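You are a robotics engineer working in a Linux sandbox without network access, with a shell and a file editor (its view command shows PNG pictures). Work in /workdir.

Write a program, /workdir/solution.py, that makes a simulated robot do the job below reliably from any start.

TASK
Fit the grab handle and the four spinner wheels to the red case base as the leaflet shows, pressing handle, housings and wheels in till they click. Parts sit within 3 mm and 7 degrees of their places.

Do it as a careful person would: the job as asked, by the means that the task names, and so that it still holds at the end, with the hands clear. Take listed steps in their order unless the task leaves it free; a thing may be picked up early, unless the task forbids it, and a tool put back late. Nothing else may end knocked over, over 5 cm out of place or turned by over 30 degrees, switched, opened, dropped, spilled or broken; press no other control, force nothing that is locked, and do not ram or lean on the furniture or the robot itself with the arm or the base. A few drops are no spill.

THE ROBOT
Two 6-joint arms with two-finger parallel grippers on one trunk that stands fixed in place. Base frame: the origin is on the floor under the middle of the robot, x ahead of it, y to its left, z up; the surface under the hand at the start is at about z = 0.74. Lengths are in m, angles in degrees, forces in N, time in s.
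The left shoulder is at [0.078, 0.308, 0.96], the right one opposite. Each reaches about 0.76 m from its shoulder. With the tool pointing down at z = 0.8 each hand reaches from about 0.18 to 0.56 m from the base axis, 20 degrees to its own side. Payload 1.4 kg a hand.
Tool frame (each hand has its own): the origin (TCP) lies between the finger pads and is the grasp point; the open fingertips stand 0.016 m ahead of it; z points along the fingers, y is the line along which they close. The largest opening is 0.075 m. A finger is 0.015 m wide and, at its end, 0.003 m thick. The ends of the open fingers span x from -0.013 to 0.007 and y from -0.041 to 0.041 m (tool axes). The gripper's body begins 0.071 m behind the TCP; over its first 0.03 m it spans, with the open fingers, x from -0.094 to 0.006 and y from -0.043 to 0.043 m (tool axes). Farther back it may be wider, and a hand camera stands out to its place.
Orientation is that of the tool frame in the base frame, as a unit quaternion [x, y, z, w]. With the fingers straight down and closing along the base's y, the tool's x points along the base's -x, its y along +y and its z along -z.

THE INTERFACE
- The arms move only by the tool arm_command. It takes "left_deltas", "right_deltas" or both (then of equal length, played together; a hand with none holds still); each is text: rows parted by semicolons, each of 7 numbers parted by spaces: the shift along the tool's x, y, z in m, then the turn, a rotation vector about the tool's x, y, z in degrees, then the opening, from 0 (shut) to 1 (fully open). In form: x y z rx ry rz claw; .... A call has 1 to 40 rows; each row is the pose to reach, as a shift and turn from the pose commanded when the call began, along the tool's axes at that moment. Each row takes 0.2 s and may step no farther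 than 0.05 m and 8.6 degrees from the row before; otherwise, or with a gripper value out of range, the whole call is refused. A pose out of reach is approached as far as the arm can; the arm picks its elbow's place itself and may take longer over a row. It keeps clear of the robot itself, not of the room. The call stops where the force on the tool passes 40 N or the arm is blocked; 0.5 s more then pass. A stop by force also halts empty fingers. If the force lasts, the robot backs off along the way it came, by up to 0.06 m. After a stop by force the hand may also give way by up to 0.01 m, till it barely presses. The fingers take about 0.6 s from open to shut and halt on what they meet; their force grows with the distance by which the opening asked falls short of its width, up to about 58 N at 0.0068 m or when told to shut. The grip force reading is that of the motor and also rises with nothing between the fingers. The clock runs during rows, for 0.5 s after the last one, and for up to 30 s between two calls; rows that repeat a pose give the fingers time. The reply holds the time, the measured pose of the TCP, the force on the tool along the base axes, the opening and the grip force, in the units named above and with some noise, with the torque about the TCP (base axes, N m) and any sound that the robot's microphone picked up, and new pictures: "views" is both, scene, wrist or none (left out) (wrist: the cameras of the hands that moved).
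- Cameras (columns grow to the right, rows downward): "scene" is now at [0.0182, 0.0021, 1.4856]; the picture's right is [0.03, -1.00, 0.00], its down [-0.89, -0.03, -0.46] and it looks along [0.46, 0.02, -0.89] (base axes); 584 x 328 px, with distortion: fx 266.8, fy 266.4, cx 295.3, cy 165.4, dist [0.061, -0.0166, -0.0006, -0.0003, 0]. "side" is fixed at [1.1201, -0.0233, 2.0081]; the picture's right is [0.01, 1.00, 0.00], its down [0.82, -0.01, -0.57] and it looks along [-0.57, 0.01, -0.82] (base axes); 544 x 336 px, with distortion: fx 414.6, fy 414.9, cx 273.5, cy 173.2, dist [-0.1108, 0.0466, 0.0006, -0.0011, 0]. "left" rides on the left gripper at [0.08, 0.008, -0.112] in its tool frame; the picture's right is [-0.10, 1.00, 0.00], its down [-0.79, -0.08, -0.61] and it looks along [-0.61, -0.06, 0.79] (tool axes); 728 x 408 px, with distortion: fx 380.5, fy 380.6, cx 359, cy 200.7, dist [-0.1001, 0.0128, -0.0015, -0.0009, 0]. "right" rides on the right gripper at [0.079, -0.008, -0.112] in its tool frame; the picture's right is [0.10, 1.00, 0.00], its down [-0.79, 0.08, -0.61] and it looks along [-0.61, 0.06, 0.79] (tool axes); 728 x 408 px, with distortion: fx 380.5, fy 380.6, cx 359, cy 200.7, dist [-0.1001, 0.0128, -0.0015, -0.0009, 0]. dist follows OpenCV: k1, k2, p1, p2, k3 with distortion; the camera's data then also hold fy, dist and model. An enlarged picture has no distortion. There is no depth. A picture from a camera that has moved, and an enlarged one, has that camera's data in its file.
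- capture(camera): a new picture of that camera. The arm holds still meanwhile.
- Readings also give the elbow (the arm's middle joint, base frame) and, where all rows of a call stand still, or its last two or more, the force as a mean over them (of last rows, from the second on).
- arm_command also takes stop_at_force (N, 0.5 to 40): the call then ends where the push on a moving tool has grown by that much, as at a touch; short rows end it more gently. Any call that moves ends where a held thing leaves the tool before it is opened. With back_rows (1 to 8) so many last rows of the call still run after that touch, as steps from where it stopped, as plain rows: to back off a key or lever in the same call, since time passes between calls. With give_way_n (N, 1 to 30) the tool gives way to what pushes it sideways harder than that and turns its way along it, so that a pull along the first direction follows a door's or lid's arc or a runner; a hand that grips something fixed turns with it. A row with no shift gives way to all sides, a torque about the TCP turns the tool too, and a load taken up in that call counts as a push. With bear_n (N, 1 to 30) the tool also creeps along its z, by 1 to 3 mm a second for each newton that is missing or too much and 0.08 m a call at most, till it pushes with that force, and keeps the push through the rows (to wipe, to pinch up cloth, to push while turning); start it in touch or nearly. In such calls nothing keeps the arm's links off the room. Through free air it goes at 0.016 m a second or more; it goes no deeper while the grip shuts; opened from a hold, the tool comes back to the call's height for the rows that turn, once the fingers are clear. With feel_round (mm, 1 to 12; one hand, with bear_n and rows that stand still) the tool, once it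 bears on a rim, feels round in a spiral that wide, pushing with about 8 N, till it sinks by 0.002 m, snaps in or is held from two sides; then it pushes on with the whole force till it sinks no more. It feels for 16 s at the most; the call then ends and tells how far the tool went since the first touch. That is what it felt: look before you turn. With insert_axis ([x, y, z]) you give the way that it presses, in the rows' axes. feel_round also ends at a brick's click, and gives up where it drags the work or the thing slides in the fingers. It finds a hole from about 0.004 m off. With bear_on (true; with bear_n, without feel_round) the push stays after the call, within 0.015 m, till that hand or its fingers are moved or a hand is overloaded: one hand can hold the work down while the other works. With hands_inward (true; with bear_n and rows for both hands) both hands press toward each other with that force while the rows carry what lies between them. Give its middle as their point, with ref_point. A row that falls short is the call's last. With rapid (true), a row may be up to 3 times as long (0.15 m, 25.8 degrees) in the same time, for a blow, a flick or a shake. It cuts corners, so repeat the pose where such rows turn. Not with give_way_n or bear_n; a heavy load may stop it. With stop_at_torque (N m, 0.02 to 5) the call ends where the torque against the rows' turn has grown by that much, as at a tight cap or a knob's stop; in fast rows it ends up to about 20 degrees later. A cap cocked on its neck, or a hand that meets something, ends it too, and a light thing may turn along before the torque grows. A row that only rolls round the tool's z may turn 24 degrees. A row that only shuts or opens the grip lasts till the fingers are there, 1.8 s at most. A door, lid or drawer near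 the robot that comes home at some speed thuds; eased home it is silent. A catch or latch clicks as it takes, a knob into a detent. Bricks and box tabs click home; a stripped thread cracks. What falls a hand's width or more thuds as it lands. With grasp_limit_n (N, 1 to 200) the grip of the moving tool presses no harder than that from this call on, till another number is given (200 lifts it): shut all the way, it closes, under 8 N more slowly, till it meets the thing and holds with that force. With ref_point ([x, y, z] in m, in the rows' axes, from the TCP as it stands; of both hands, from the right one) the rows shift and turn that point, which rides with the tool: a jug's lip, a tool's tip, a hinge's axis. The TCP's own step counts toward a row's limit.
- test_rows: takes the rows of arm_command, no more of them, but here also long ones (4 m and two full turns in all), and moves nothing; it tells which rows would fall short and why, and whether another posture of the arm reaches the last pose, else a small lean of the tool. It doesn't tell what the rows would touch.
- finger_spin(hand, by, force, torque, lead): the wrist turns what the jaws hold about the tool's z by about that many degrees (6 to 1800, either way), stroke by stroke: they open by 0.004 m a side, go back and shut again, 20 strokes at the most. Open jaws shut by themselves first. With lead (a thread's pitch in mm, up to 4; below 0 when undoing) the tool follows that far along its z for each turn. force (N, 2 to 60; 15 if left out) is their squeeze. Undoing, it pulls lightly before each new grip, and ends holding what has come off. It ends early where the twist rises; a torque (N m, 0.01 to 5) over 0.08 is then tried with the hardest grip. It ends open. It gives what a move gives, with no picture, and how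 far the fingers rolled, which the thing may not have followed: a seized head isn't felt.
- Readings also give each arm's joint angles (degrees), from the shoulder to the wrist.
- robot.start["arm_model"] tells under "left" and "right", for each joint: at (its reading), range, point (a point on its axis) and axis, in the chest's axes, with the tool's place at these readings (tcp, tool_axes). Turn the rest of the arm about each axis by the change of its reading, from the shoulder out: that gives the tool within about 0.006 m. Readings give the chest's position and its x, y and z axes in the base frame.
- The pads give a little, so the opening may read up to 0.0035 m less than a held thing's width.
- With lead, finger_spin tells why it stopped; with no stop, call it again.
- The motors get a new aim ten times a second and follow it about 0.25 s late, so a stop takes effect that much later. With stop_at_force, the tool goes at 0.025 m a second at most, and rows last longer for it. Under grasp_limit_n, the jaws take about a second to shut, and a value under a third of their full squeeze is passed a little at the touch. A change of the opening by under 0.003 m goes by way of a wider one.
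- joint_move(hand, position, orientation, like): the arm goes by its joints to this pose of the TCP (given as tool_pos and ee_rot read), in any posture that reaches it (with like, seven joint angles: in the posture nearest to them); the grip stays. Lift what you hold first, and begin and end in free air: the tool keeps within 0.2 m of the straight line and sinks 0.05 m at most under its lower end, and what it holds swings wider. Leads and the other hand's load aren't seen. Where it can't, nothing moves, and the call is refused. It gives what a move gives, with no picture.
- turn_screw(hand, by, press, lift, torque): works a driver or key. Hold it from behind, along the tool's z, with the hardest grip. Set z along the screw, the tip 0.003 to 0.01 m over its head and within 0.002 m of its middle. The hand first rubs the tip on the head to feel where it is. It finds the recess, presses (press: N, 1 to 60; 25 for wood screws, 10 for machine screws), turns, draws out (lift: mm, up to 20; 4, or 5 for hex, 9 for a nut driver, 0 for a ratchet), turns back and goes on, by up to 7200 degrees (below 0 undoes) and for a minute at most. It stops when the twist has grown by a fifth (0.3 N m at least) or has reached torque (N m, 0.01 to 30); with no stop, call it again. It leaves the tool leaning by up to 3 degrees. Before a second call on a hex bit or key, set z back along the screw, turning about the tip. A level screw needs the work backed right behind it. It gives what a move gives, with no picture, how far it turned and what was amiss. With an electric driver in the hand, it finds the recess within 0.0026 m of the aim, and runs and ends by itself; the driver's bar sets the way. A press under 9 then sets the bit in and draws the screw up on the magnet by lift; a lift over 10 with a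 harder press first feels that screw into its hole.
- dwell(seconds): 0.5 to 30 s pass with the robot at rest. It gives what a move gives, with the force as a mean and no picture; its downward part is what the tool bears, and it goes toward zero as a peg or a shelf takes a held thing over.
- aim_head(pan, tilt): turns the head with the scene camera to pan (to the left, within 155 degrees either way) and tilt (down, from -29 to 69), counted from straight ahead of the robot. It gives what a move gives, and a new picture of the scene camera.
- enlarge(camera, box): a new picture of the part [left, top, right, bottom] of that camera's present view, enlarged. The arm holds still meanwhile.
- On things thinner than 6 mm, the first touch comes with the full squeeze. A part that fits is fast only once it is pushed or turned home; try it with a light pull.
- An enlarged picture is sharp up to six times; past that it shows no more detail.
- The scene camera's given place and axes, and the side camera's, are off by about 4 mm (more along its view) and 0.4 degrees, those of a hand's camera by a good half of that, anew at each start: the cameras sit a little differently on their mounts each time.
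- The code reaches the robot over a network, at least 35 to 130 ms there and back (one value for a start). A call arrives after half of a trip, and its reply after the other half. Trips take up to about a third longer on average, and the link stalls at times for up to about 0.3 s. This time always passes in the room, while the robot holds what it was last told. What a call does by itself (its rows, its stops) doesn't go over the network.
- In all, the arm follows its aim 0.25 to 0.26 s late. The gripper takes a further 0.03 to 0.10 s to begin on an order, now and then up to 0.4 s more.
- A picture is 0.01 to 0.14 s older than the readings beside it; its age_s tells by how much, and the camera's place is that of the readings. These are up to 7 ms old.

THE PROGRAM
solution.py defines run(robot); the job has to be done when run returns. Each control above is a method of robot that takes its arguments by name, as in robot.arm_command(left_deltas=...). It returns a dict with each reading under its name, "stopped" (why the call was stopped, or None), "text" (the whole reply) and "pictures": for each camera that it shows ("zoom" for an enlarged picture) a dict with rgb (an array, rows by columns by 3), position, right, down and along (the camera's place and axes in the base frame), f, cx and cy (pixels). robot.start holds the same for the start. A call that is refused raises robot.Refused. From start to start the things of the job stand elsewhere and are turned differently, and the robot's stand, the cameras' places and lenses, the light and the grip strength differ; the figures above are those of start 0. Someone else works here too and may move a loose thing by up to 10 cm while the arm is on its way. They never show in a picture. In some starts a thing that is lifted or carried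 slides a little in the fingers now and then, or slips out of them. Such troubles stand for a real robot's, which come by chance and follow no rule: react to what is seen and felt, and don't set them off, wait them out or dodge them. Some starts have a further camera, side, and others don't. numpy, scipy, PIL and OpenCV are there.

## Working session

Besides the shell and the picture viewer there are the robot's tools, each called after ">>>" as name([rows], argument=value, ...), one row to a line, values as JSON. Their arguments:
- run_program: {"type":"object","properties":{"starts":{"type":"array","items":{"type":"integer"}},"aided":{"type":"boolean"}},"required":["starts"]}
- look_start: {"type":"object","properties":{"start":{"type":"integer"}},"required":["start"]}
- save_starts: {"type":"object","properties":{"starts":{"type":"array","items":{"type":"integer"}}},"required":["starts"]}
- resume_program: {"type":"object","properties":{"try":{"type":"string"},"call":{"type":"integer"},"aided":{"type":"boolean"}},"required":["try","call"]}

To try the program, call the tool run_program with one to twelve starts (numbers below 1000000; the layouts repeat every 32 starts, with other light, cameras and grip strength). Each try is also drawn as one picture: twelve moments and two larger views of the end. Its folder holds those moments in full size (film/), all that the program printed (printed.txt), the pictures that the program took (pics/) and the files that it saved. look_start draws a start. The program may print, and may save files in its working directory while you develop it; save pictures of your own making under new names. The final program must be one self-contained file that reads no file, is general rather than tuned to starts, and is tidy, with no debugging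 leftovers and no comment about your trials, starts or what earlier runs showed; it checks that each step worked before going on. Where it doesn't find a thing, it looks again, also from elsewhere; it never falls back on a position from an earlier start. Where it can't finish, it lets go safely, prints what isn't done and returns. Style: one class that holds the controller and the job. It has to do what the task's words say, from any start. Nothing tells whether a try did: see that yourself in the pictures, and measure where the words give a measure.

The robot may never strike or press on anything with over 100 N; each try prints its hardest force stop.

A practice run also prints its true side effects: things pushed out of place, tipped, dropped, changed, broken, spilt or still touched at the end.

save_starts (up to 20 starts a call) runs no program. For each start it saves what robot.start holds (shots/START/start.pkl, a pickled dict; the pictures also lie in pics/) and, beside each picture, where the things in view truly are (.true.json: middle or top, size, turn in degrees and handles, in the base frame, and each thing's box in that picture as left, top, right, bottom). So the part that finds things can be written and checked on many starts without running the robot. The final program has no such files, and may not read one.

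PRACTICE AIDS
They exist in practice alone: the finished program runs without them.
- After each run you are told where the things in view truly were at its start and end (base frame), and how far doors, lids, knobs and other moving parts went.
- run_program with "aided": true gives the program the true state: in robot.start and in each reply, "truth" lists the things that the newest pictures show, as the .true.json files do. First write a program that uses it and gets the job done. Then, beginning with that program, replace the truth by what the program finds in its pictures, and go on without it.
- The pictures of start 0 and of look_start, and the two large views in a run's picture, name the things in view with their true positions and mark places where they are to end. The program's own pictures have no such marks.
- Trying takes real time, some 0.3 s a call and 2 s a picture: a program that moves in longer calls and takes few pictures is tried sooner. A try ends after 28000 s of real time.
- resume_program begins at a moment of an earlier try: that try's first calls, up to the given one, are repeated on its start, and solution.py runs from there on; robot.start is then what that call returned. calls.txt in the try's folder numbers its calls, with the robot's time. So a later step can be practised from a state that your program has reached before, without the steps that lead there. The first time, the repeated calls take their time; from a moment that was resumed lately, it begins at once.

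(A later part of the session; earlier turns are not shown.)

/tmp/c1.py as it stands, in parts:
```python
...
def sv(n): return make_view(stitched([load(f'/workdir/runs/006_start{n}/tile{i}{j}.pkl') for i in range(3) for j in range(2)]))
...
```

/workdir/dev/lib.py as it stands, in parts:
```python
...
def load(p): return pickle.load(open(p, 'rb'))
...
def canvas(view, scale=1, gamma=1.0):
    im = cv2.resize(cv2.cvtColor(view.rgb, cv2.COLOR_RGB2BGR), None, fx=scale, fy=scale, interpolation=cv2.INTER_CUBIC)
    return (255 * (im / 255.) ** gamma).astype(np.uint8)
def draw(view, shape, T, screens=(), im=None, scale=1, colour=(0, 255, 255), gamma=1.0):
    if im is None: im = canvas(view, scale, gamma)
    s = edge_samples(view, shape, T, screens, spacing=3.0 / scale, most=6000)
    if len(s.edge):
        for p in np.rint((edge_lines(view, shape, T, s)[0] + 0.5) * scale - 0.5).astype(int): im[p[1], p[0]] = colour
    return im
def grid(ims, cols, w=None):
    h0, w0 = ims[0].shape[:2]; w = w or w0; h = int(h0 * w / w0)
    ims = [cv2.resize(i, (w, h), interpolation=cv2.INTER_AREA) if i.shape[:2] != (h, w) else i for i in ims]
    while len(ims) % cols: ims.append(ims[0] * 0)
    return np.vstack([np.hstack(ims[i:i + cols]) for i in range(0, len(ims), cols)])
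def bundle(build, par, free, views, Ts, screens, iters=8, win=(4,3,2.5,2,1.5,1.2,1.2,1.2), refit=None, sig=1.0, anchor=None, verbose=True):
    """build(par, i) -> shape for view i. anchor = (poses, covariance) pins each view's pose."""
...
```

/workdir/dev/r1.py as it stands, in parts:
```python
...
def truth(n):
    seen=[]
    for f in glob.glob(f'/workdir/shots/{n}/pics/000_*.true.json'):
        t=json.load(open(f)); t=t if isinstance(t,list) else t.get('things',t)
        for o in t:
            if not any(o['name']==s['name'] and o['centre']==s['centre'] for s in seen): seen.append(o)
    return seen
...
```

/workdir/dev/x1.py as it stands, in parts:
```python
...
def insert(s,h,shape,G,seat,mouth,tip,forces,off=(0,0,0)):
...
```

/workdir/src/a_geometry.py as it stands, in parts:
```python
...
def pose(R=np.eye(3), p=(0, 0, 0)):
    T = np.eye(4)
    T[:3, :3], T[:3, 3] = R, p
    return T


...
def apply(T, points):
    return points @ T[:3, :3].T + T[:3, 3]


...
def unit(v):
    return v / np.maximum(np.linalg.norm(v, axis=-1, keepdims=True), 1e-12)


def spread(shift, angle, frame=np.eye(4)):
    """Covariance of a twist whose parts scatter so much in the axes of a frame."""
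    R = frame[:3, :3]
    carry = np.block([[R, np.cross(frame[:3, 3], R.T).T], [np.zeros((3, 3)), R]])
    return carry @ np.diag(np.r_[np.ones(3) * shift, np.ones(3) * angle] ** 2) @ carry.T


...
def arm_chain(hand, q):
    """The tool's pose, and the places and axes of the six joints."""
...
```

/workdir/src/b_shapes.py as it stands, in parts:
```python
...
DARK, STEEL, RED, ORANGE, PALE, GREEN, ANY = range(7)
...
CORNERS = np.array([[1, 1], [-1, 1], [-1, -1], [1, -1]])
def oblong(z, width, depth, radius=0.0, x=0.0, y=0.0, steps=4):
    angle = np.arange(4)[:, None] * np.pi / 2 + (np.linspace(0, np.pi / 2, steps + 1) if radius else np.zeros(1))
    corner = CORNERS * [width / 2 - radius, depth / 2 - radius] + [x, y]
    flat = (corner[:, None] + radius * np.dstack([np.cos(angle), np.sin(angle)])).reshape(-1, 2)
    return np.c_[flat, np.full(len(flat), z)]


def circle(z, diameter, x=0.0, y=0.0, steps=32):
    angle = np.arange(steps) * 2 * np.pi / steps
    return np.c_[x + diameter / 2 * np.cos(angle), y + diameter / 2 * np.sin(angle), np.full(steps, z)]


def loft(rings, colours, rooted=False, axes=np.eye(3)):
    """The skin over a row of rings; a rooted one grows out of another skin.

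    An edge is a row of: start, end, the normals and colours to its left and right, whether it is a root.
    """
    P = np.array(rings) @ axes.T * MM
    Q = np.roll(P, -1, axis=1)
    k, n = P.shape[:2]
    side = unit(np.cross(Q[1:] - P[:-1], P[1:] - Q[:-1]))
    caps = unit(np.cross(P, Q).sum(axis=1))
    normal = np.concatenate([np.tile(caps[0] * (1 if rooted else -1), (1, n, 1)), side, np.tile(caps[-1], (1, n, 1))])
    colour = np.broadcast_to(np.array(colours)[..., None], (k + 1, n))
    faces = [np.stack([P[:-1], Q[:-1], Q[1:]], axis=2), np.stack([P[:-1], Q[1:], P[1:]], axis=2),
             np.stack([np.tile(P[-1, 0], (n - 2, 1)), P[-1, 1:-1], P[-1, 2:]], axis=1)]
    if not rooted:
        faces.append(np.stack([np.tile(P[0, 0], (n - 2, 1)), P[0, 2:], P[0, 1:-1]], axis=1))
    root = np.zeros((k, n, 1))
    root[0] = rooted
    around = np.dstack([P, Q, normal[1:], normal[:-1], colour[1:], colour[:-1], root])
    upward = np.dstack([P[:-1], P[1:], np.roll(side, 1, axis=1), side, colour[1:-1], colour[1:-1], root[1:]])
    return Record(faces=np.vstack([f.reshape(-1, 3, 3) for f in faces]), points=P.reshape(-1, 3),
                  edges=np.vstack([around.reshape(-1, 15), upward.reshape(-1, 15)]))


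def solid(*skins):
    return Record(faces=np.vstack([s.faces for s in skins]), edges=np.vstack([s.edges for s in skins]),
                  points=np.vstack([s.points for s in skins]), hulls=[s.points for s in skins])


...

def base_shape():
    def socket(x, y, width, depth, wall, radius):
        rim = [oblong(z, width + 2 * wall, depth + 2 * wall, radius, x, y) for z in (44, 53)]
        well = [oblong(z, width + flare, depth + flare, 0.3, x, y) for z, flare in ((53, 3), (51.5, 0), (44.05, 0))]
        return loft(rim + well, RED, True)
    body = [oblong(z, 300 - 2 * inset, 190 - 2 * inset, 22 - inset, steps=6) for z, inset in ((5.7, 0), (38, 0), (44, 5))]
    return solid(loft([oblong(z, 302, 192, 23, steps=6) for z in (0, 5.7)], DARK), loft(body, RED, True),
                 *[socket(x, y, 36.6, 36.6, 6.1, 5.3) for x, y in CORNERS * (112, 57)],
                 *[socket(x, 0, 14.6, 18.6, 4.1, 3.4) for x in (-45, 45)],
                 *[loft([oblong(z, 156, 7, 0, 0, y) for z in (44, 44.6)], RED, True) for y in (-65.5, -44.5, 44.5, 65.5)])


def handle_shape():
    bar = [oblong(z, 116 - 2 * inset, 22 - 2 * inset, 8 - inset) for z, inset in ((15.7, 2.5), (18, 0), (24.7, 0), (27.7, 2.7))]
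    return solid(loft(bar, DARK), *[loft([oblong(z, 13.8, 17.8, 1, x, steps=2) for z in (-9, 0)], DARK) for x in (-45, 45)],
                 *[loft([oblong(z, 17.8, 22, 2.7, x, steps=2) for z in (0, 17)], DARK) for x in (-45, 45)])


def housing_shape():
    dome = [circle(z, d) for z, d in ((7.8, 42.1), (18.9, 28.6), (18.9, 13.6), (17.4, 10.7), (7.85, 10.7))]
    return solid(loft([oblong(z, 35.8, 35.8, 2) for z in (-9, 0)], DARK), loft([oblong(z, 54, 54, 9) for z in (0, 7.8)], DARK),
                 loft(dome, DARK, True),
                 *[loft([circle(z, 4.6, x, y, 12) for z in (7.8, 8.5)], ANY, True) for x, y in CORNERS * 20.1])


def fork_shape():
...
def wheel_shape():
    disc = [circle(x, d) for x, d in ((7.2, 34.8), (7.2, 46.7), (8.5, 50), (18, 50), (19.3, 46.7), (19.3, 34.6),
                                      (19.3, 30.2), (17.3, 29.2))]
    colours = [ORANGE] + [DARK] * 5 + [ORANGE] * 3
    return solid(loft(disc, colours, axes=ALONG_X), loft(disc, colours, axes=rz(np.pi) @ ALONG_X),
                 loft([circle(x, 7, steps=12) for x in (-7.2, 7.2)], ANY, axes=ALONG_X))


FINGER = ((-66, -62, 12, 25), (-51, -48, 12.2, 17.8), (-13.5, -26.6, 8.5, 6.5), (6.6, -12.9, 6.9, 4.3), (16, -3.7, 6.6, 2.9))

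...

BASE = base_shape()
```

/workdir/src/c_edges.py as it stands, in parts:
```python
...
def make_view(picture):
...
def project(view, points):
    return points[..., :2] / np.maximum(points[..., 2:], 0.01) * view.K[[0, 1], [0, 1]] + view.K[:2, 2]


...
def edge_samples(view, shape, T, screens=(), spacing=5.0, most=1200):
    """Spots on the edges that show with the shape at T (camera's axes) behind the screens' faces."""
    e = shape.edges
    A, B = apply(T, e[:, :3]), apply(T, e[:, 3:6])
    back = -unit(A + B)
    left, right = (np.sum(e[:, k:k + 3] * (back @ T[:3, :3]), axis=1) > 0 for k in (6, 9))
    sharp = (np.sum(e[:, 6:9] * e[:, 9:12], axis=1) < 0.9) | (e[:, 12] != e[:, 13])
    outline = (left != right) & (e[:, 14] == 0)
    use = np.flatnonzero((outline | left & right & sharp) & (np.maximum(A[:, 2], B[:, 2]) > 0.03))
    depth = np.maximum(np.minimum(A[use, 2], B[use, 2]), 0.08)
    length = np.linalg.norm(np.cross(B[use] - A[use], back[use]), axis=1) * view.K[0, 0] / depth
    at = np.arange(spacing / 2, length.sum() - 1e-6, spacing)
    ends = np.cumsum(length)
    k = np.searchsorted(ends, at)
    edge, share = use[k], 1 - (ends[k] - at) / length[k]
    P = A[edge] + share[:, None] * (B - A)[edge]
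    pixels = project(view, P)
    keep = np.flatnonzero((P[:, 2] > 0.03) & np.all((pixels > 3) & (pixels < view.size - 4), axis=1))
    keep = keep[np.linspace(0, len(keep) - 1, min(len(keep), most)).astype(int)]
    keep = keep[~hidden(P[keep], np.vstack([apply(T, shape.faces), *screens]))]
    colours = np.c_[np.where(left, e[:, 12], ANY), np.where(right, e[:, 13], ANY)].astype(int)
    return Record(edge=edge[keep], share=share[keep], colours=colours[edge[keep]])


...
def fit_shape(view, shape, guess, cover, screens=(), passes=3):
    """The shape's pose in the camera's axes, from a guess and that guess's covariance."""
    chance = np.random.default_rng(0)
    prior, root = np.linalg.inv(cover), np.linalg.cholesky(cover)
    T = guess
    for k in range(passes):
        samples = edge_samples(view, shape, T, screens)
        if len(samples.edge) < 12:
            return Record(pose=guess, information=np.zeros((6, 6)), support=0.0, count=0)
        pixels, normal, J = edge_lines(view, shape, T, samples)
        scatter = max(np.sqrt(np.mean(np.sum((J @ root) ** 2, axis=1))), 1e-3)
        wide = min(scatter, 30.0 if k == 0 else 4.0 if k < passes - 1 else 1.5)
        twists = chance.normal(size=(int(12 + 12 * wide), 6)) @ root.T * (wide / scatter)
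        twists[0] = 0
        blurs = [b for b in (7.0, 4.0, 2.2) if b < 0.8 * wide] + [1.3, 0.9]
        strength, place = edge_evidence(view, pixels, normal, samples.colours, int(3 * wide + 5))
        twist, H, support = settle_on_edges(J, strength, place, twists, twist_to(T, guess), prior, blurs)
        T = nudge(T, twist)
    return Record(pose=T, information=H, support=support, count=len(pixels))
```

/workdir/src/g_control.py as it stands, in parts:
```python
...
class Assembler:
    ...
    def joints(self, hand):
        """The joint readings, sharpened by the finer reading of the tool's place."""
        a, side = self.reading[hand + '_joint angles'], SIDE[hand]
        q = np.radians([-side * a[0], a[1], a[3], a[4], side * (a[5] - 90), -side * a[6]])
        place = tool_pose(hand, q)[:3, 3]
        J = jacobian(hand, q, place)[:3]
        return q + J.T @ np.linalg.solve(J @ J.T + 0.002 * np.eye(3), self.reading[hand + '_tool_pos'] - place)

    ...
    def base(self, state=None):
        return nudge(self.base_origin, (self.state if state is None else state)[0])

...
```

View /tmp/m.png

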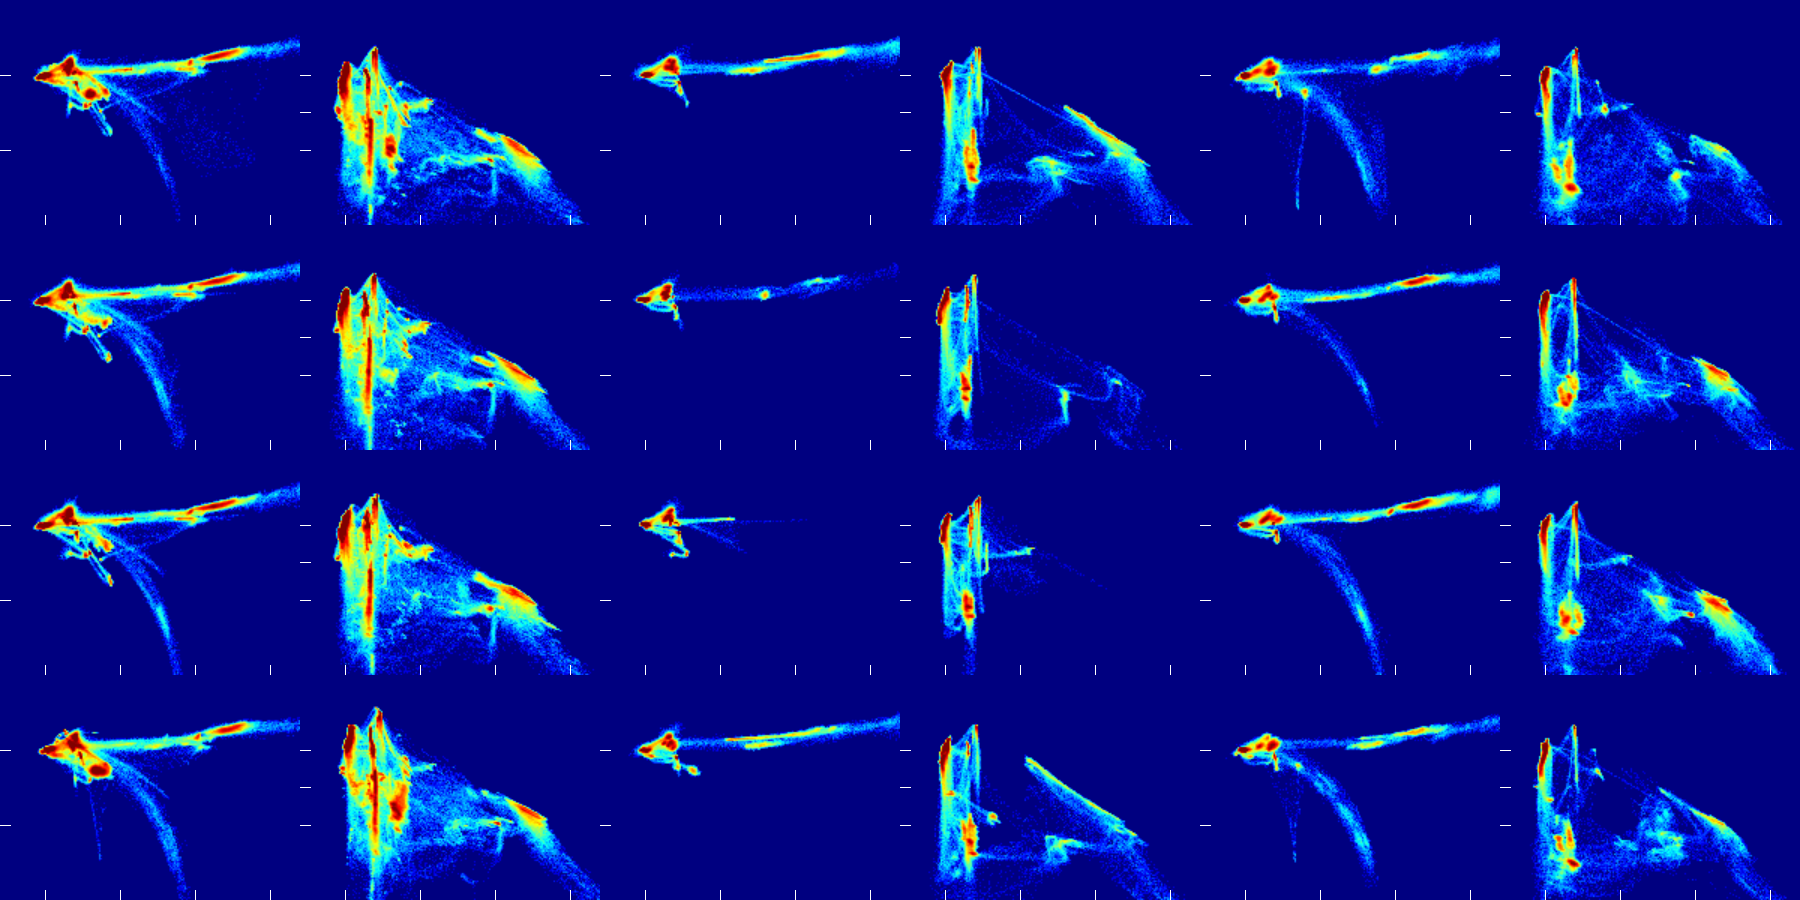

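```bash
cd /workdir; cp /tmp/c1.py dev/c1.py; cat > /tmp/c2.py <<'E'
import sys; sys.path.insert(0,'/workdir/dev')
from c1 import *
def fs(p,i=0):
    return solid(loft([oblong(z,p['w'],p['w'],2,steps=2) for z in (0,p['t'])],PALE),*[loft([circle(z,d,x,y,16) for z,d in ((p['t'],p['d']),(p['h'],p['d']),(p['h'],p['i']),(p['t']+.05,p['i']))],PALE,True) for x,y in CORNERS*p['o']])
def ws(p,i=0):
    return solid(loft([oblong(z,p['w'],p['l'],2,steps=2) for z in (0,p['t'])],PALE),*[loft([oblong(z,p['rl'],p['rw'],0,0,y) for z in (p['t'],p['h'])],PALE,True) for y in (-p['a'],-p['b'],p['b'],p['a'])])
ims=[]
for name,build,par,free in (('fork stand',fs,dict(w=124,t=5,d=24,h=25,i=11,o=35),'t d i o h'.split()),('wheel stand',ws,dict(w=144,l=152,t=4,h=10,rl=132,rw=5,a=60,b=22),'t rl rw a b'.split())):
    V=[];Ts=[];anc=[]
    for n in (1,2,5,6):
        o=[o for o in truth(n) if o['name']==name][0]; W=pose(rz(o['yaw']*DEG),(*o['centre'][:2],.74))
        for v in (sv(n),make_view(load(f'runs/006_start{n}/%s0.pkl'%('left' if 'fork' in name else 'right')))):
            sc=v.size[0]>1000
            f=fit_shape(v,build(par),inv(v.pose)@W,spread([.008,.008,.004] if sc else [.02,.02,.01],[.4*DEG,.4*DEG,1*DEG] if sc else 3*DEG),passes=4)
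            if f.support>.3: V.append(v);Ts.append(f.pose)
    par=bundle(build,par,free,V,Ts,[()]*len(V),sig=3,win=(6,5,4,3,2,1.5,1.2,1.2))
    for v,T in list(zip(V,Ts))[:4]:
        u=project(v,T[:3,3]); r=int(.1*v.K[0,0]/T[2,3]); im=draw(v,build(par),T,scale=2,colour=(255,0,255)); ims.append(cv2.resize(cv2.getRectSubPix(im,(4*r,4*r),tuple(u*2)),(400,400)))
cv2.imwrite('/tmp/m.png',grid(ims,4))
from scipy.spatial import ConvexHull,Delaunay
for name,S in (('fork',fork_shape()),('housing',housing_shape()),('handle',handle_shape()),('wheel',wheel_shape())):
    P=S.points; lo,hi=P.min(0),P.max(0); X=np.random.default_rng(0).uniform(lo,hi,(200000,3)); ins=np.zeros(len(X),bool)
    for h in S.hulls: ins|=Delaunay(h).find_simplex(X)>=0
    c=X[ins].mean(0); print(name,'com',c*1e3)
    D=unit(np.random.default_rng(1).normal(size=(3000,3))); Q=(P-c)[ConvexHull(P).vertices]
    for it in range(1500):
        k=np.argmax(D@Q.T,1); g=Q[k]-np.sum(Q[k]*D,1)[:,None]*D; D=unit(D-unit(g)*(.01 if it<1000 else .002))
    out=[]
    for d in D:
        for o in out:
            if o[0]@d>.985: o[1]+=1; break
        else: out.append([d,1])
    for d,k in sorted(out,key=lambda o:-o[1])[:9]: print('  ',np.round(d,3).tolist(),'%.1f%%'%(k/30),'h %.1f'%(1e3*(Q@d).max()))
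E
python3 /tmp/c2.py
```

```text
support [0.72 0.71 0.73 0.44 0.76 0.64 0.72 0.74]
{'t': 3.94, 'd': 21.49, 'i': 10.55, 'o': 34.11, 'h': 23.38}
sd [0.11 0.08 0.14 0.04 0.13]
support [0.69 0.61 0.66 0.61 0.7  0.71 0.64]
{'t': 5.35, 'rl': 143.76, 'rw': 4.52, 'a': 61.32, 'b': 26.52}
sd [0.05 0.24 0.05 0.04 0.03]
fork com [-0.03  4.71 12.67]
   [0.968, -0.0, 0.252] 24.7% h 12.2
   [-0.968, -0.0, 0.252] 22.3% h 12.2
   [0.0, -0.857, 0.515] 13.1% h 14.2
   [0.0, 0.925, -0.379] 12.7% h 14.0
   [-0.955, 0.291, 0.049] 10.2% h 12.8
   [0.956, 0.291, 0.049] 9.8% h 12.8
   [0.434, 0.813, -0.389] 1.7% h 14.5
   [-0.434, 0.812, -0.391] 1.6% h 14.5
   [0.598, 0.728, -0.335] 1.4% h 14.5
housing com [ 0.01 -0.1   3.9 ]
   [0.001, -0.001, -1.0] 44.8% h 12.9
   [0.0, -0.0, 1.0] 41.5% h 15.0
   [-1.0, 0.002, -0.0] 3.8% h 27.0
   [0.001, 1.0, 0.0] 3.5% h 27.1
   [-0.0, -1.0, 0.0] 3.3% h 26.9
   [1.0, -0.0, -0.0] 3.1% h 27.0
handle com [-0.01  0.   15.33]
   [0.001, -1.0, 0.0] 30.9% h 11.1
   [-0.002, 1.0, -0.0] 30.4% h 11.1
   [-0.002, -0.0, 1.0] 18.0% h 12.5
   [0.002, -0.0, -1.0] 10.2% h 24.4
   [0.001, 0.743, 0.669] 3.6% h 14.5
   [0.002, -0.843, 0.539] 3.5% h 14.4
   [0.975, -0.001, -0.22] 1.2% h 56.0
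   [-0.975, 0.001, -0.22] 1.1% h 56.0
   [-0.0, -0.535, 0.845] 0.2% h 14.9
wheel com [ 0.01 -0.03  0.04]
   [1.0, 0.001, -0.001] 21.7% h 19.3
   [-1.0, -0.0, 0.0] 20.7% h 19.3
   [0.001, 0.29, -0.957] 2.3% h 24.9
   [-0.002, -0.471, 0.882] 2.2% h 24.9
   [-0.0, -0.773, -0.635] 2.1% h 24.9
   [0.001, 0.634, -0.773] 2.1% h 24.9
   [-0.002, -0.882, -0.471] 2.0% h 24.9
   [-0.0, 0.098, -0.995] 2.0% h 24.9
   [0.001, 0.472, 0.882] 2.0% h 24.9
```

View /tmp/m.png

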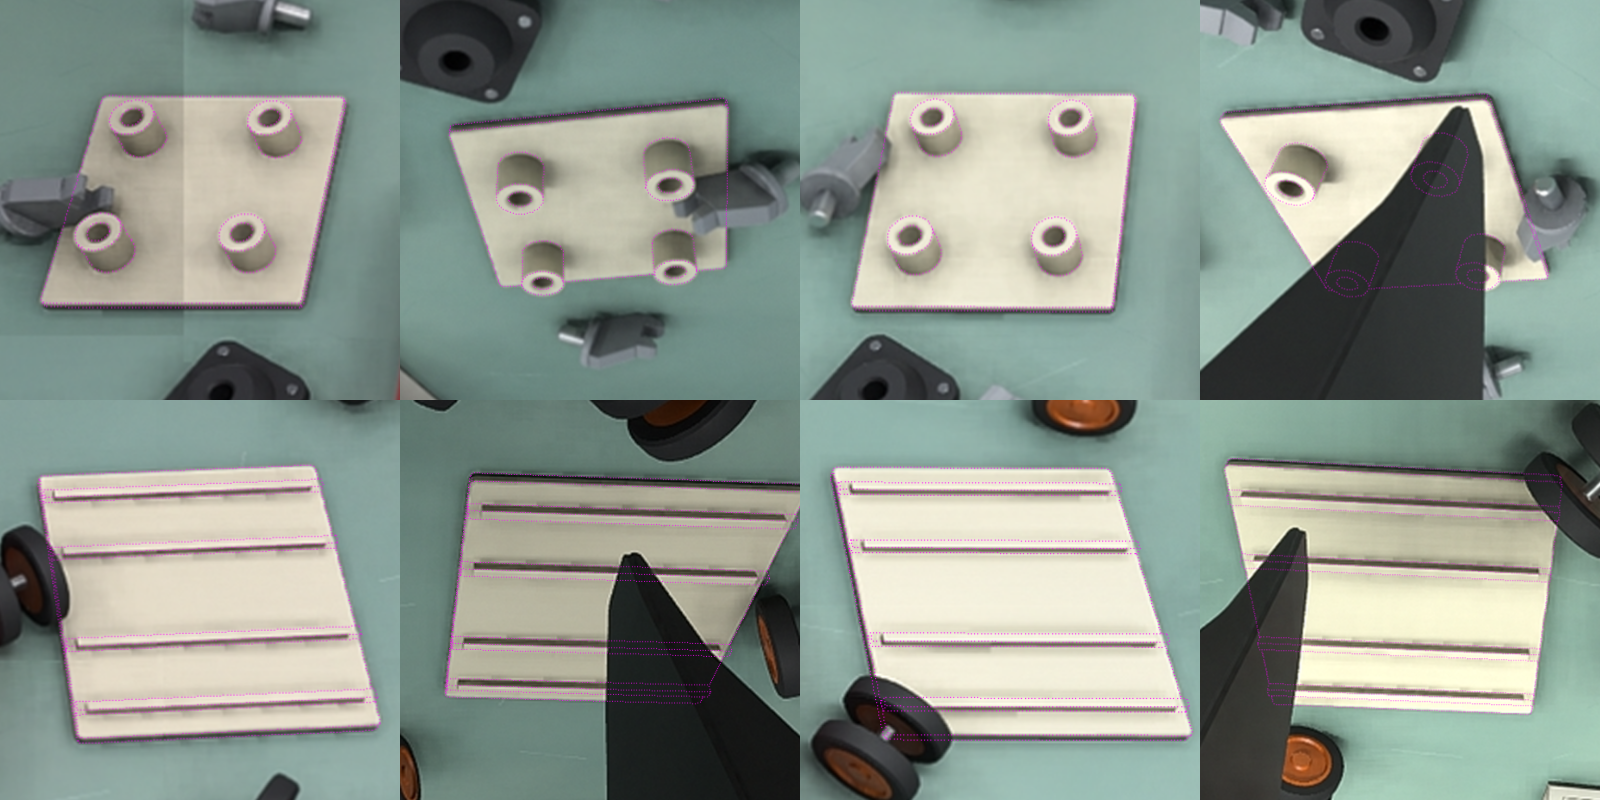

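```bash
cd /workdir; cat > /tmp/c3.py <<'E'
import sys; sys.path.insert(0,'/workdir/dev')
from c1 import *
ims=[]
for n in (0,5):
  s=load(f'shots/{n}/start.pkl')
  for c in ('scene','side'):
    v=make_view(s['pictures'][c]); im=canvas(v,1.5,.6)
    for z,x,y,col in ((.9,.15,.41,(0,255,255)),(.86,.157,.44,(255,0,255)),(.93,.143,.39,(255,255,0))):
        P=project(v,apply(inv(v.pose),np.array([(-.1,y,z),(x,y,z),(x,-y,z),(-.1,-y,z)])))*1.5
        cv2.polylines(im,[np.int32(P)],False,col,1)
    ims.append(im)
for i in range(2):
    z,q=load(f'runs/010_start0/side{i}.pkl' if i else 'runs/010_start0/scene0.pkl'); v=make_view(z); im=canvas(v,1.5,.6)
    T,P,A=arm_chain('left',q)
    for p,r in ((P[3],.045),(P[4],.04),(P[4]+.075*A[4],.032),((P[2]+P[3])/2,.045),(P[4]+.05*A[5],.032)):
        c=apply(inv(v.pose),p); cv2.circle(im,np.int32(project(v,c)*1.5),int(1.5*r*v.K[0,0]/c[2]),(0,255,255))
    ims.append(im)
cv2.imwrite('/tmp/m.png',grid(ims,2,850))
E
python3 /tmp/c3.py
```

```text
(no output)
```

View /tmp/m.png

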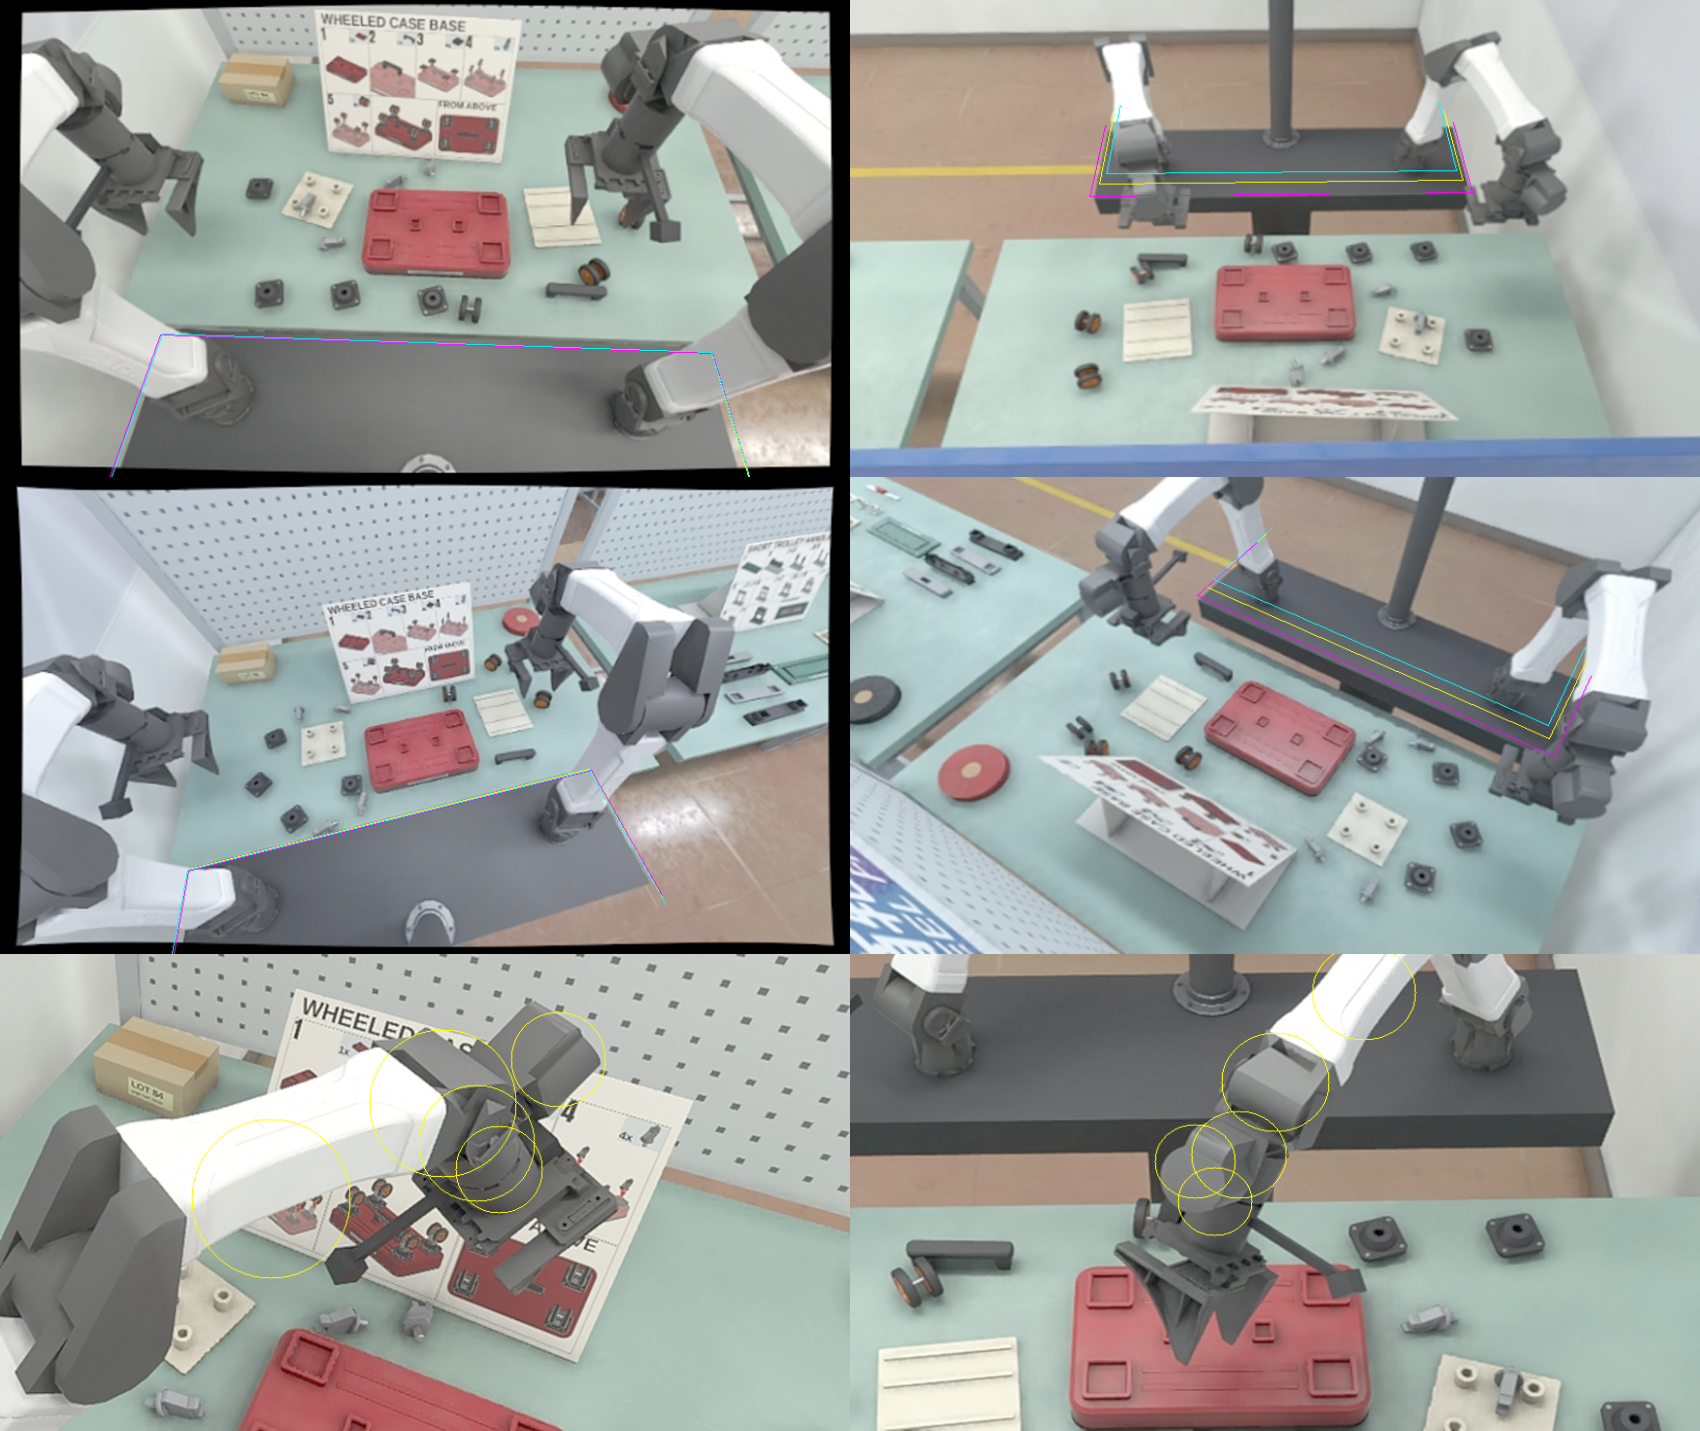

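```bash
cd /workdir; cat > src/a_geometry.py <<'E'
"""Fits the grab handle and the four spinner wheels to the red case base.

The head camera surveys the table, a planner picks hand, grip and, where one grip won't do, a place to set the
part down between, and the hand's camera guides each grip and each fit. A filter learns the arms' errors on the way.

Poses are 4 x 4 matrices in m; a twist is a shift and a rotation vector in a pose's own axes.
Shapes are drawn up in mm. The base's x runs along its long side, its label faces -y.
"""
from functools import partial
from itertools import product
from types import SimpleNamespace as Record

import cv2
import numpy as np
from numpy.linalg import inv, norm
from scipy.ndimage import gaussian_filter1d
from scipy.spatial.transform import Rotation

MM, DEG = 0.001, np.pi / 180
TABLE_Z = 0.74
X_AXIS, Y_AXIS, Z_AXIS = np.eye(3)


# ---------------------------------------------------------------- poses

def about(axis, angle):
    c, s, i, j = np.cos(angle), np.sin(angle), (axis + 1) % 3, (axis + 2) % 3
    R = np.zeros(np.shape(angle) + (3, 3))
    R[..., axis, axis], R[..., i, i], R[..., j, j], R[..., j, i], R[..., i, j] = 1, c, c, s, -s
    return R


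rx, ry, rz = (partial(about, axis) for axis in range(3))


def turn(vector):
    return cv2.Rodrigues(np.array(vector, float))[0]


def rotvec(R):
    return Rotation.from_matrix(R).as_rotvec()


def aligning(a, b):
    """The least turn that takes direction a to direction b."""
    return Rotation.align_vectors([b], [a])[0].as_matrix()


def pose(R=np.eye(3), p=(0, 0, 0)):
    T = np.zeros(np.broadcast_shapes(np.shape(R)[:-2], np.shape(p)[:-1]) + (4, 4))
    T[..., :3, :3], T[..., :3, 3], T[..., 3, 3] = R, p, 1
    return T


def apply(T, points):
    return points @ T[..., :3, :3].swapaxes(-1, -2) + (T[:3, 3] if T.ndim == 2 else T[:, None, :3, 3])


def nudge(T, twist):
    return T @ pose(turn(twist[3:]), twist[:3])


def twist_to(A, B):
    D = inv(A) @ B
    return np.concatenate([D[..., :3, 3], rotvec(D[..., :3, :3])], axis=-1)


def shifted(T, shift):
    return pose(p=shift) @ T


def raised(T, height):
    return shifted(T, (0, 0, height))


def backed(T, distance):
    return T @ pose(p=(0, 0, -distance))


def unit(v):
    return v / np.maximum(norm(v, axis=-1, keepdims=True), 1e-12)


def ramp(x, zero, one):
    return np.clip((x - zero) / (one - zero), 0, 1)


def spread(shift, angle, frame=np.eye(4)):
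    """Covariance of a twist whose parts scatter so much in the axes of a frame."""
    R = frame[:3, :3]
    carry = np.block([[R, np.cross(frame[:3, 3], R.T).T], [np.zeros((3, 3)), R]])
    return carry @ np.diag(np.r_[np.ones(3) * shift, np.ones(3) * angle] ** 2) @ carry.T


def level_spread(T, shift, height, tilt, yaw):
    """Covariance of the twist of a thing at T that scatters so much along and off the table."""
    return spread((shift, shift, height), (tilt, tilt, yaw), pose(T[:3, :3].T))


# ---------------------------------------------------------------- the arms

SIDE = {'left': 1.0, 'right': -1.0}
UPPER_ARM, FOREARM, FOREARM_BEND = 0.264, float(np.hypot(0.245, 0.06)), float(np.arctan2(0.06, 0.245))
JOINT_RANGE = np.radians([[-148, 148], [-88, 118], [14, 175], [-88, 88], [-88, 88], [-118, 118]])
FLANGE = pose([[0, 0, 1], [0, 1, 0], [-1, 0, 0]], (0.1663, 0, -0.044))


def arm_chain(hand, q):
    """The tool's pose, and the places and axes of the six joints."""
    R1 = rz(q[..., 0])
    R2 = R1 @ ry(q[..., 1])
    R3 = R2 @ ry(q[..., 2] - np.pi / 2)
    R4 = R3 @ ry(q[..., 3])
    R6 = R4 @ rz(q[..., 4]) @ rx(q[..., 5])
    links = np.broadcast_arrays((0.06, 0.3 * SIDE[hand], 0.96), 0.02 * R1[..., 0], UPPER_ARM * R2[..., 2],
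                                R3 @ (0.245, 0, 0.06), 0.074 * R4[..., 0], 0)
    places = np.cumsum(links, axis=0)
    axes = np.array([R1[..., 2], R1[..., 1], R1[..., 1], R1[..., 1], R4[..., 2], R6[..., 0]])
    return pose(R6, places[5]) @ FLANGE, places, axes


def tool_pose(hand, q):
    return arm_chain(hand, q)[0]


def jacobian(hand, q, point):
    """Shift of a point of the tool, and the tool's turn, for each joint (robot's axes)."""
    T, places, axes = arm_chain(hand, q)
    return np.c_[np.cross(axes, apply(T, point) - places), axes].T


def joints_for(hand, T):
    """Joint angles that give a tool pose, their ranges aside; not numbers where it is too far."""
    wrist = T @ inv(FLANGE)
    x, y, z = np.moveaxis(wrist[..., :3, 3] - (0.06, 0.3 * SIDE[hand], 0.96), -1, 0)
    swing = np.arctan2(y, x)
    M = rz(-swing) @ wrist[..., :3, :3]
    pitch = np.arctan2(-M[..., 2, 0], M[..., 0, 0])
    out, up = np.hypot(x, y) - 0.02 - 0.074 * np.cos(pitch), z + 0.074 * np.sin(pitch)
    fold = (out ** 2 + up ** 2 - UPPER_ARM ** 2 - FOREARM ** 2) / (2 * UPPER_ARM * FOREARM)
    bend = np.arccos(np.where(np.abs(fold) < 1, fold, np.nan))
    shoulder = np.arctan2(out, up) - np.arctan2(FOREARM * np.sin(bend), UPPER_ARM + FOREARM * fold)
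    elbow = bend + FOREARM_BEND
    return np.stack([swing, shoulder, elbow, pitch - shoulder - elbow + np.pi / 2,
                     np.arcsin(np.clip(M[..., 1, 0], -1, 1)), np.arctan2(-M[..., 1, 2], M[..., 1, 1])], axis=-1)


def joint_room(q):
    """How far the joint nearest to the end of its range is from it; below 0 for angles the arm can't take."""
    return np.nan_to_num(np.minimum(q - JOINT_RANGE[:, 0], JOINT_RANGE[:, 1] - q).min(axis=-1), nan=-1.0)


def straight_line(A, B, pace):
    twist = twist_to(A, B)
    count = int(max(norm(twist[:3]) / pace, norm(twist[3:]) / (6 * DEG))) + 1
    return np.array([nudge(A, twist * k / count) for k in range(1, count + 1)])


def joint_line(hand, start, end, pace):
    """Joint angles from start to end, in steps that shift the tool by pace at most and turn it by 7 degrees."""
    poses = tool_pose(hand, np.linspace(start, end, 13))
    steps = norm(twist_to(poses[:-1], poses[1:]).reshape(-1, 2, 3), axis=2) / (pace, 7 * DEG)
    return np.linspace(start, end, int(12 * steps.max()) + 2)[1:]


def paced(hand, start, aims, pace=0.046):
    return np.vstack([joint_line(hand, a, b, pace) for a, b in zip([start, *aims], aims)])
E
python3 - <<'E'
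import re
s=open('/workdir/src/b_shapes.py').read()
s=s.replace('''    return Record(faces=np.vstack([f.reshape(-1, 3, 3) for f in faces]), points=P.reshape(-1, 3),
                  edges''','''    return Record(faces=np.vstack([f.reshape(-1, 3, 3) for f in faces]), hulls=[P.reshape(-1, 3)],
                  edges''')
a=s.index('def solid'); b=s.index('def base_shape')
s=s[:a]+'''def solid(*shapes):
    return Record(faces=np.vstack([s.faces for s in shapes]), edges=np.vstack([s.edges for s in shapes]),
                  hulls=[hull for s in shapes for hull in s.hulls])


def moved(shape, T):
    e, R = shape.edges, T[:3, :3]
    edges = np.c_[apply(T, e[:, :3]), apply(T, e[:, 3:6]), e[:, 6:9] @ R.T, e[:, 9:12] @ R.T, e[:, 12:]]
    return Record(faces=apply(T, shape.faces), edges=edges, hulls=[apply(T, hull) for hull in shape.hulls])


def surface(shape, spacing=1.2 * MM):
    """Points strewn over a shape's faces."""
    F, chance = shape.faces, np.random.default_rng(0)
    area = norm(np.cross(F[:, 1] - F[:, 0], F[:, 2] - F[:, 0]), axis=1) / 2
    face = chance.choice(len(F), int(area.sum() / spacing ** 2), p=area / area.sum())
    return np.einsum('ij,ijk->ik', chance.dirichlet(np.ones(3), len(face)), F[face])


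'''+s[b:]
a=s.index('FINGER = ')
s=s[:a]+'''def fork_stand_shape():
    peg = ((6, 21.5), (24.5, 21.5), (24.5, 10.6), (6.05, 10.6))
    return solid(loft([oblong(z, 124, 124, 2, steps=2) for z in (0, 6)], [ANY, ANY, PALE]),
                 *[loft([circle(z, d, x, y, 16) for z, d in peg], ANY, True) for x, y in CORNERS * 34])


def wheel_stand_shape():
    return solid(loft([oblong(z, 144, 152, 2, steps=2) for z in (0, 6)], [ANY, ANY, PALE]),
                 *[loft([oblong(z, 132, 4, 0, 0, y) for z in (6, 10)], ANY, True) for y in (-61, -27, 27, 61)])


def leaflet_shape():
    return loft([oblong(z, 2, 420, 0, z * np.tan(30 * DEG)) for z in (0, 257)], PALE)


'''+s[a:s.index('BASE = base_shape')].rstrip()+'\n'
open('/workdir/src/b_shapes.py','w').write(s)
s=open('/workdir/src/c_edges.py').read()
s=s.replace('np.linalg.norm','norm').replace('np.linalg.inv','inv')
open('/workdir/src/d_edges.py','w').write(s)
E
rm src/c_edges.py
cat > src/c_things.py <<'E'
# ---------------------------------------------------------------- the kinds of things

FULL_OPENING = 0.075
LEAST_PLAY = 3 * MM
AROUND = np.radians(np.arange(0, 360, 15))


def thing(name, shape, colours, downs=((0, 0, -1),), yaws=AROUND, count=1):
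    """downs are the ways in which it can rest, the likeliest first; its rest poses are centred over the origin."""
    corners = np.vstack(shape.hulls)
    middle = (corners.min(axis=0) + corners.max(axis=0)) / 2
    rests = []
    for down in downs:
        R = aligning(down, -Z_AXIS)
        rests.append(pose(rz(yaws)) @ pose(R, (*-(R @ middle)[:2], -(corners @ R[2]).min())))
    return Record(name=name, shape=shape, colours=list(colours), count=count, middle=middle, rests=np.array(rests),
                  points=surface(shape), size=2 * norm(corners - middle, axis=1).max())


def fingers_fit(points, width):
    """Whether the fingers can shut on this width and touch nothing else of a part (points in the tool's axes)."""
    x, y, z = points.T / MM
    depths, *sections = np.transpose(FINGER)
    back, front, thick = (np.interp(z, depths, section) for section in sections)
    proud = np.abs(y) - width / 2 / MM
    within = (z < depths[-1] + 1.5) & (x > back - 1.5) & (x < front + 1.5) & (proud < thick + LEAST_PLAY / MM)
    return z.min() > -54 and not np.any(within & (proud > 0.8))


def grips_of(kind, holds):
    """Tool poses in a part's axes. Those that its symmetries turn into one another share a sort.

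    A hold is: the middle between the touched faces, their normal, their distance, how far ahead of the TCP that
    middle may lie, and the risk of holding there.
    """
    def key(T):
        return tuple(np.rint(T[:3].ravel() * 1e3 + 0.123).astype(int))
    grips, points = {}, kind.points[::2]
    for middle, normal, width, depths, risk in holds:
        frame = pose(aligning(Y_AXIS, normal), np.multiply(middle, MM))
        for angle, flip, depth in product(AROUND, (0, np.pi), depths):
            grip = backed(frame @ pose(ry(angle) @ rz(flip)), depth * MM)
            if key(grip) not in grips and fingers_fit(apply(inv(grip), points), width * MM):
                extra = 0.3 * depths.index(depth)
                grips.update({key(T): (T, width * MM, risk + extra, len(grips)) for T in kind.symmetries @ grip})
    poses, widths, risks, sorts = map(np.array, zip(*grips.values()))
    return Record(poses=poses, widths=widths, risks=risks, sorts=np.unique(sorts, return_inverse=True)[1])


def part(kind, symmetries, holds, seats, mouths, tip, clicks=True):
    """mouths are the heights over its seat at which it enters something, tip is the point that enters."""
    kind.symmetries, kind.seats = pose(np.array(symmetries)), pose(p=np.multiply(seats, MM))
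    kind.mouths, kind.tip, kind.clicks = np.multiply(mouths, MM), np.multiply(tip, MM), clicks
    kind.count, kind.grips = len(seats), grips_of(kind, holds)
    return kind


SOCKETS = np.c_[CORNERS * (112, 57), np.full(4, 53)]
AXLE = np.array([0, 12.9, 32])

BASE = thing('case base', base_shape(), [RED], yaws=AROUND / 2)
LEAFLET = thing('leaflet', leaflet_shape(), [PALE, STEEL, DARK, RED, ORANGE], yaws=np.radians(np.arange(-50, 51, 5)))
STANDS = [thing('fork stand', fork_stand_shape(), [PALE], yaws=AROUND[::2] / 4),
          thing('wheel stand', wheel_stand_shape(), [PALE], yaws=AROUND / 2)]
HANDLE = part(thing('grab handle', handle_shape(), [DARK], [(0, 0, -1), (0, 1, 0), (0, 0, 1)]),
              rz(AROUND[::12]),
              [((0, 0, 21.5), Y_AXIS, 22, (4, 9), 0), ((22, 0, 21.5), Y_AXIS, 22, (4,), 1.5),
               ((45, 0, 19), Y_AXIS, 22, (4,), 3), ((45, 0, 6), X_AXIS, 17.8, (9,), 4)],
              [(0, 0, 53)], [9], (0, 0, -9))
HOUSING = part(thing('swivel housing', housing_shape(), [DARK], [(0, 0, -1), (0, 0, 1), (0, 1, 0)]),
               rz(AROUND[::6]),
               [((0, 0, 4), Y_AXIS, 54, (8, 11), 0), ((12, 0, 4), Y_AXIS, 54, (9,), 2), ((-12, 0, 4), Y_AXIS, 54, (9,), 2)],
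               SOCKETS, [9], (0, 0, -9))
FORK = part(thing('wheel fork', fork_shape(), [STEEL], [(0, 0.925, -0.379), (0.968, 0, 0.252), (-0.968, 0, 0.252),
                                                        (0.955, 0.291, 0.049), (-0.955, 0.291, 0.049), (0, -0.857, 0.515)]),
            [np.eye(3)],
            [((0, 7, 19), X_AXIS, 13, (7, 10), 0), ((0, 12, 27), X_AXIS, 13, (8,), 0.3), ((0, 12.9, 32), Y_AXIS, 20.8, (10,), 1),
             *[((0, 0, 2.5), R[0], 29.2, (9,), 2) for R in rz(AROUND[:12])]],
            SOCKETS + (0, 0, 18.9), [18.5], (0, 0, -18.5), clicks=False)
WHEEL = part(thing('twin wheel', wheel_shape(), [DARK, ORANGE], [(0, 0, -1), (1, 0, 0)]),
             [rx(angle) @ rz(flip) for angle in AROUND for flip in (0, np.pi)],
             [((0, 0, 0), X_AXIS, 38.6, (0, 9), 0), ((13.25, 0, 18), X_AXIS, 12.1, (8,), 3), ((13.25, 0, 0), Y_AXIS, 50, (6,), 3)],
             SOCKETS + (0, 0, 18.9) + AXLE, [30, 9.6], (0, 0, 0))
PARTS = [HANDLE, HOUSING, FORK, WHEEL]
E
python3 - <<'E'
import time; t=time.time()
import sys; sys.path.insert(0,'/workdir/dev')
from lib import *
print(time.time()-t)
for k in PARTS: print(k.name,len(k.points),k.size,len(k.grips.poses),k.grips.sorts.max()+1,{float(w):int((k.grips.widths==w).sum()) for w in set(k.grips.widths)})
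print(len(BASE.points),len(LEAFLET.points))
q=np.random.default_rng(0).uniform(-1,1,(5,6))+[0,0,1.5,0,0,0]; print(np.abs(joints_for('left',tool_pose('left',q))-q).max(1))
print(aligning((0,0,1),-Z_AXIS),aligning(Y_AXIS,X_AXIS))
E
```

```text
0.7265427112579346
grab handle 9343 0.12014362238587616 232 116 {0.022: 212, 0.0178: 20}
swivel housing 9430 0.06961918397134179 384 96 {0.054: 384}
wheel fork 4188 0.06780989971973118 345 345 {0.013000000000000001: 81, 0.0292: 264}
twin wheel 8149 0.061611687202997464 2736 57 {0.0386: 96, 0.0121: 1488, 0.05: 1152}
166635 174989
[3.14 0.   0.   3.14 0.  ]
[[-1.  0.  0.]
 [ 0.  1.  0.]
 [-0.  0. -1.]] [[ 0.  1.  0.]
 [-1.  0. -0.]
 [-0.  0.  1.]]
```

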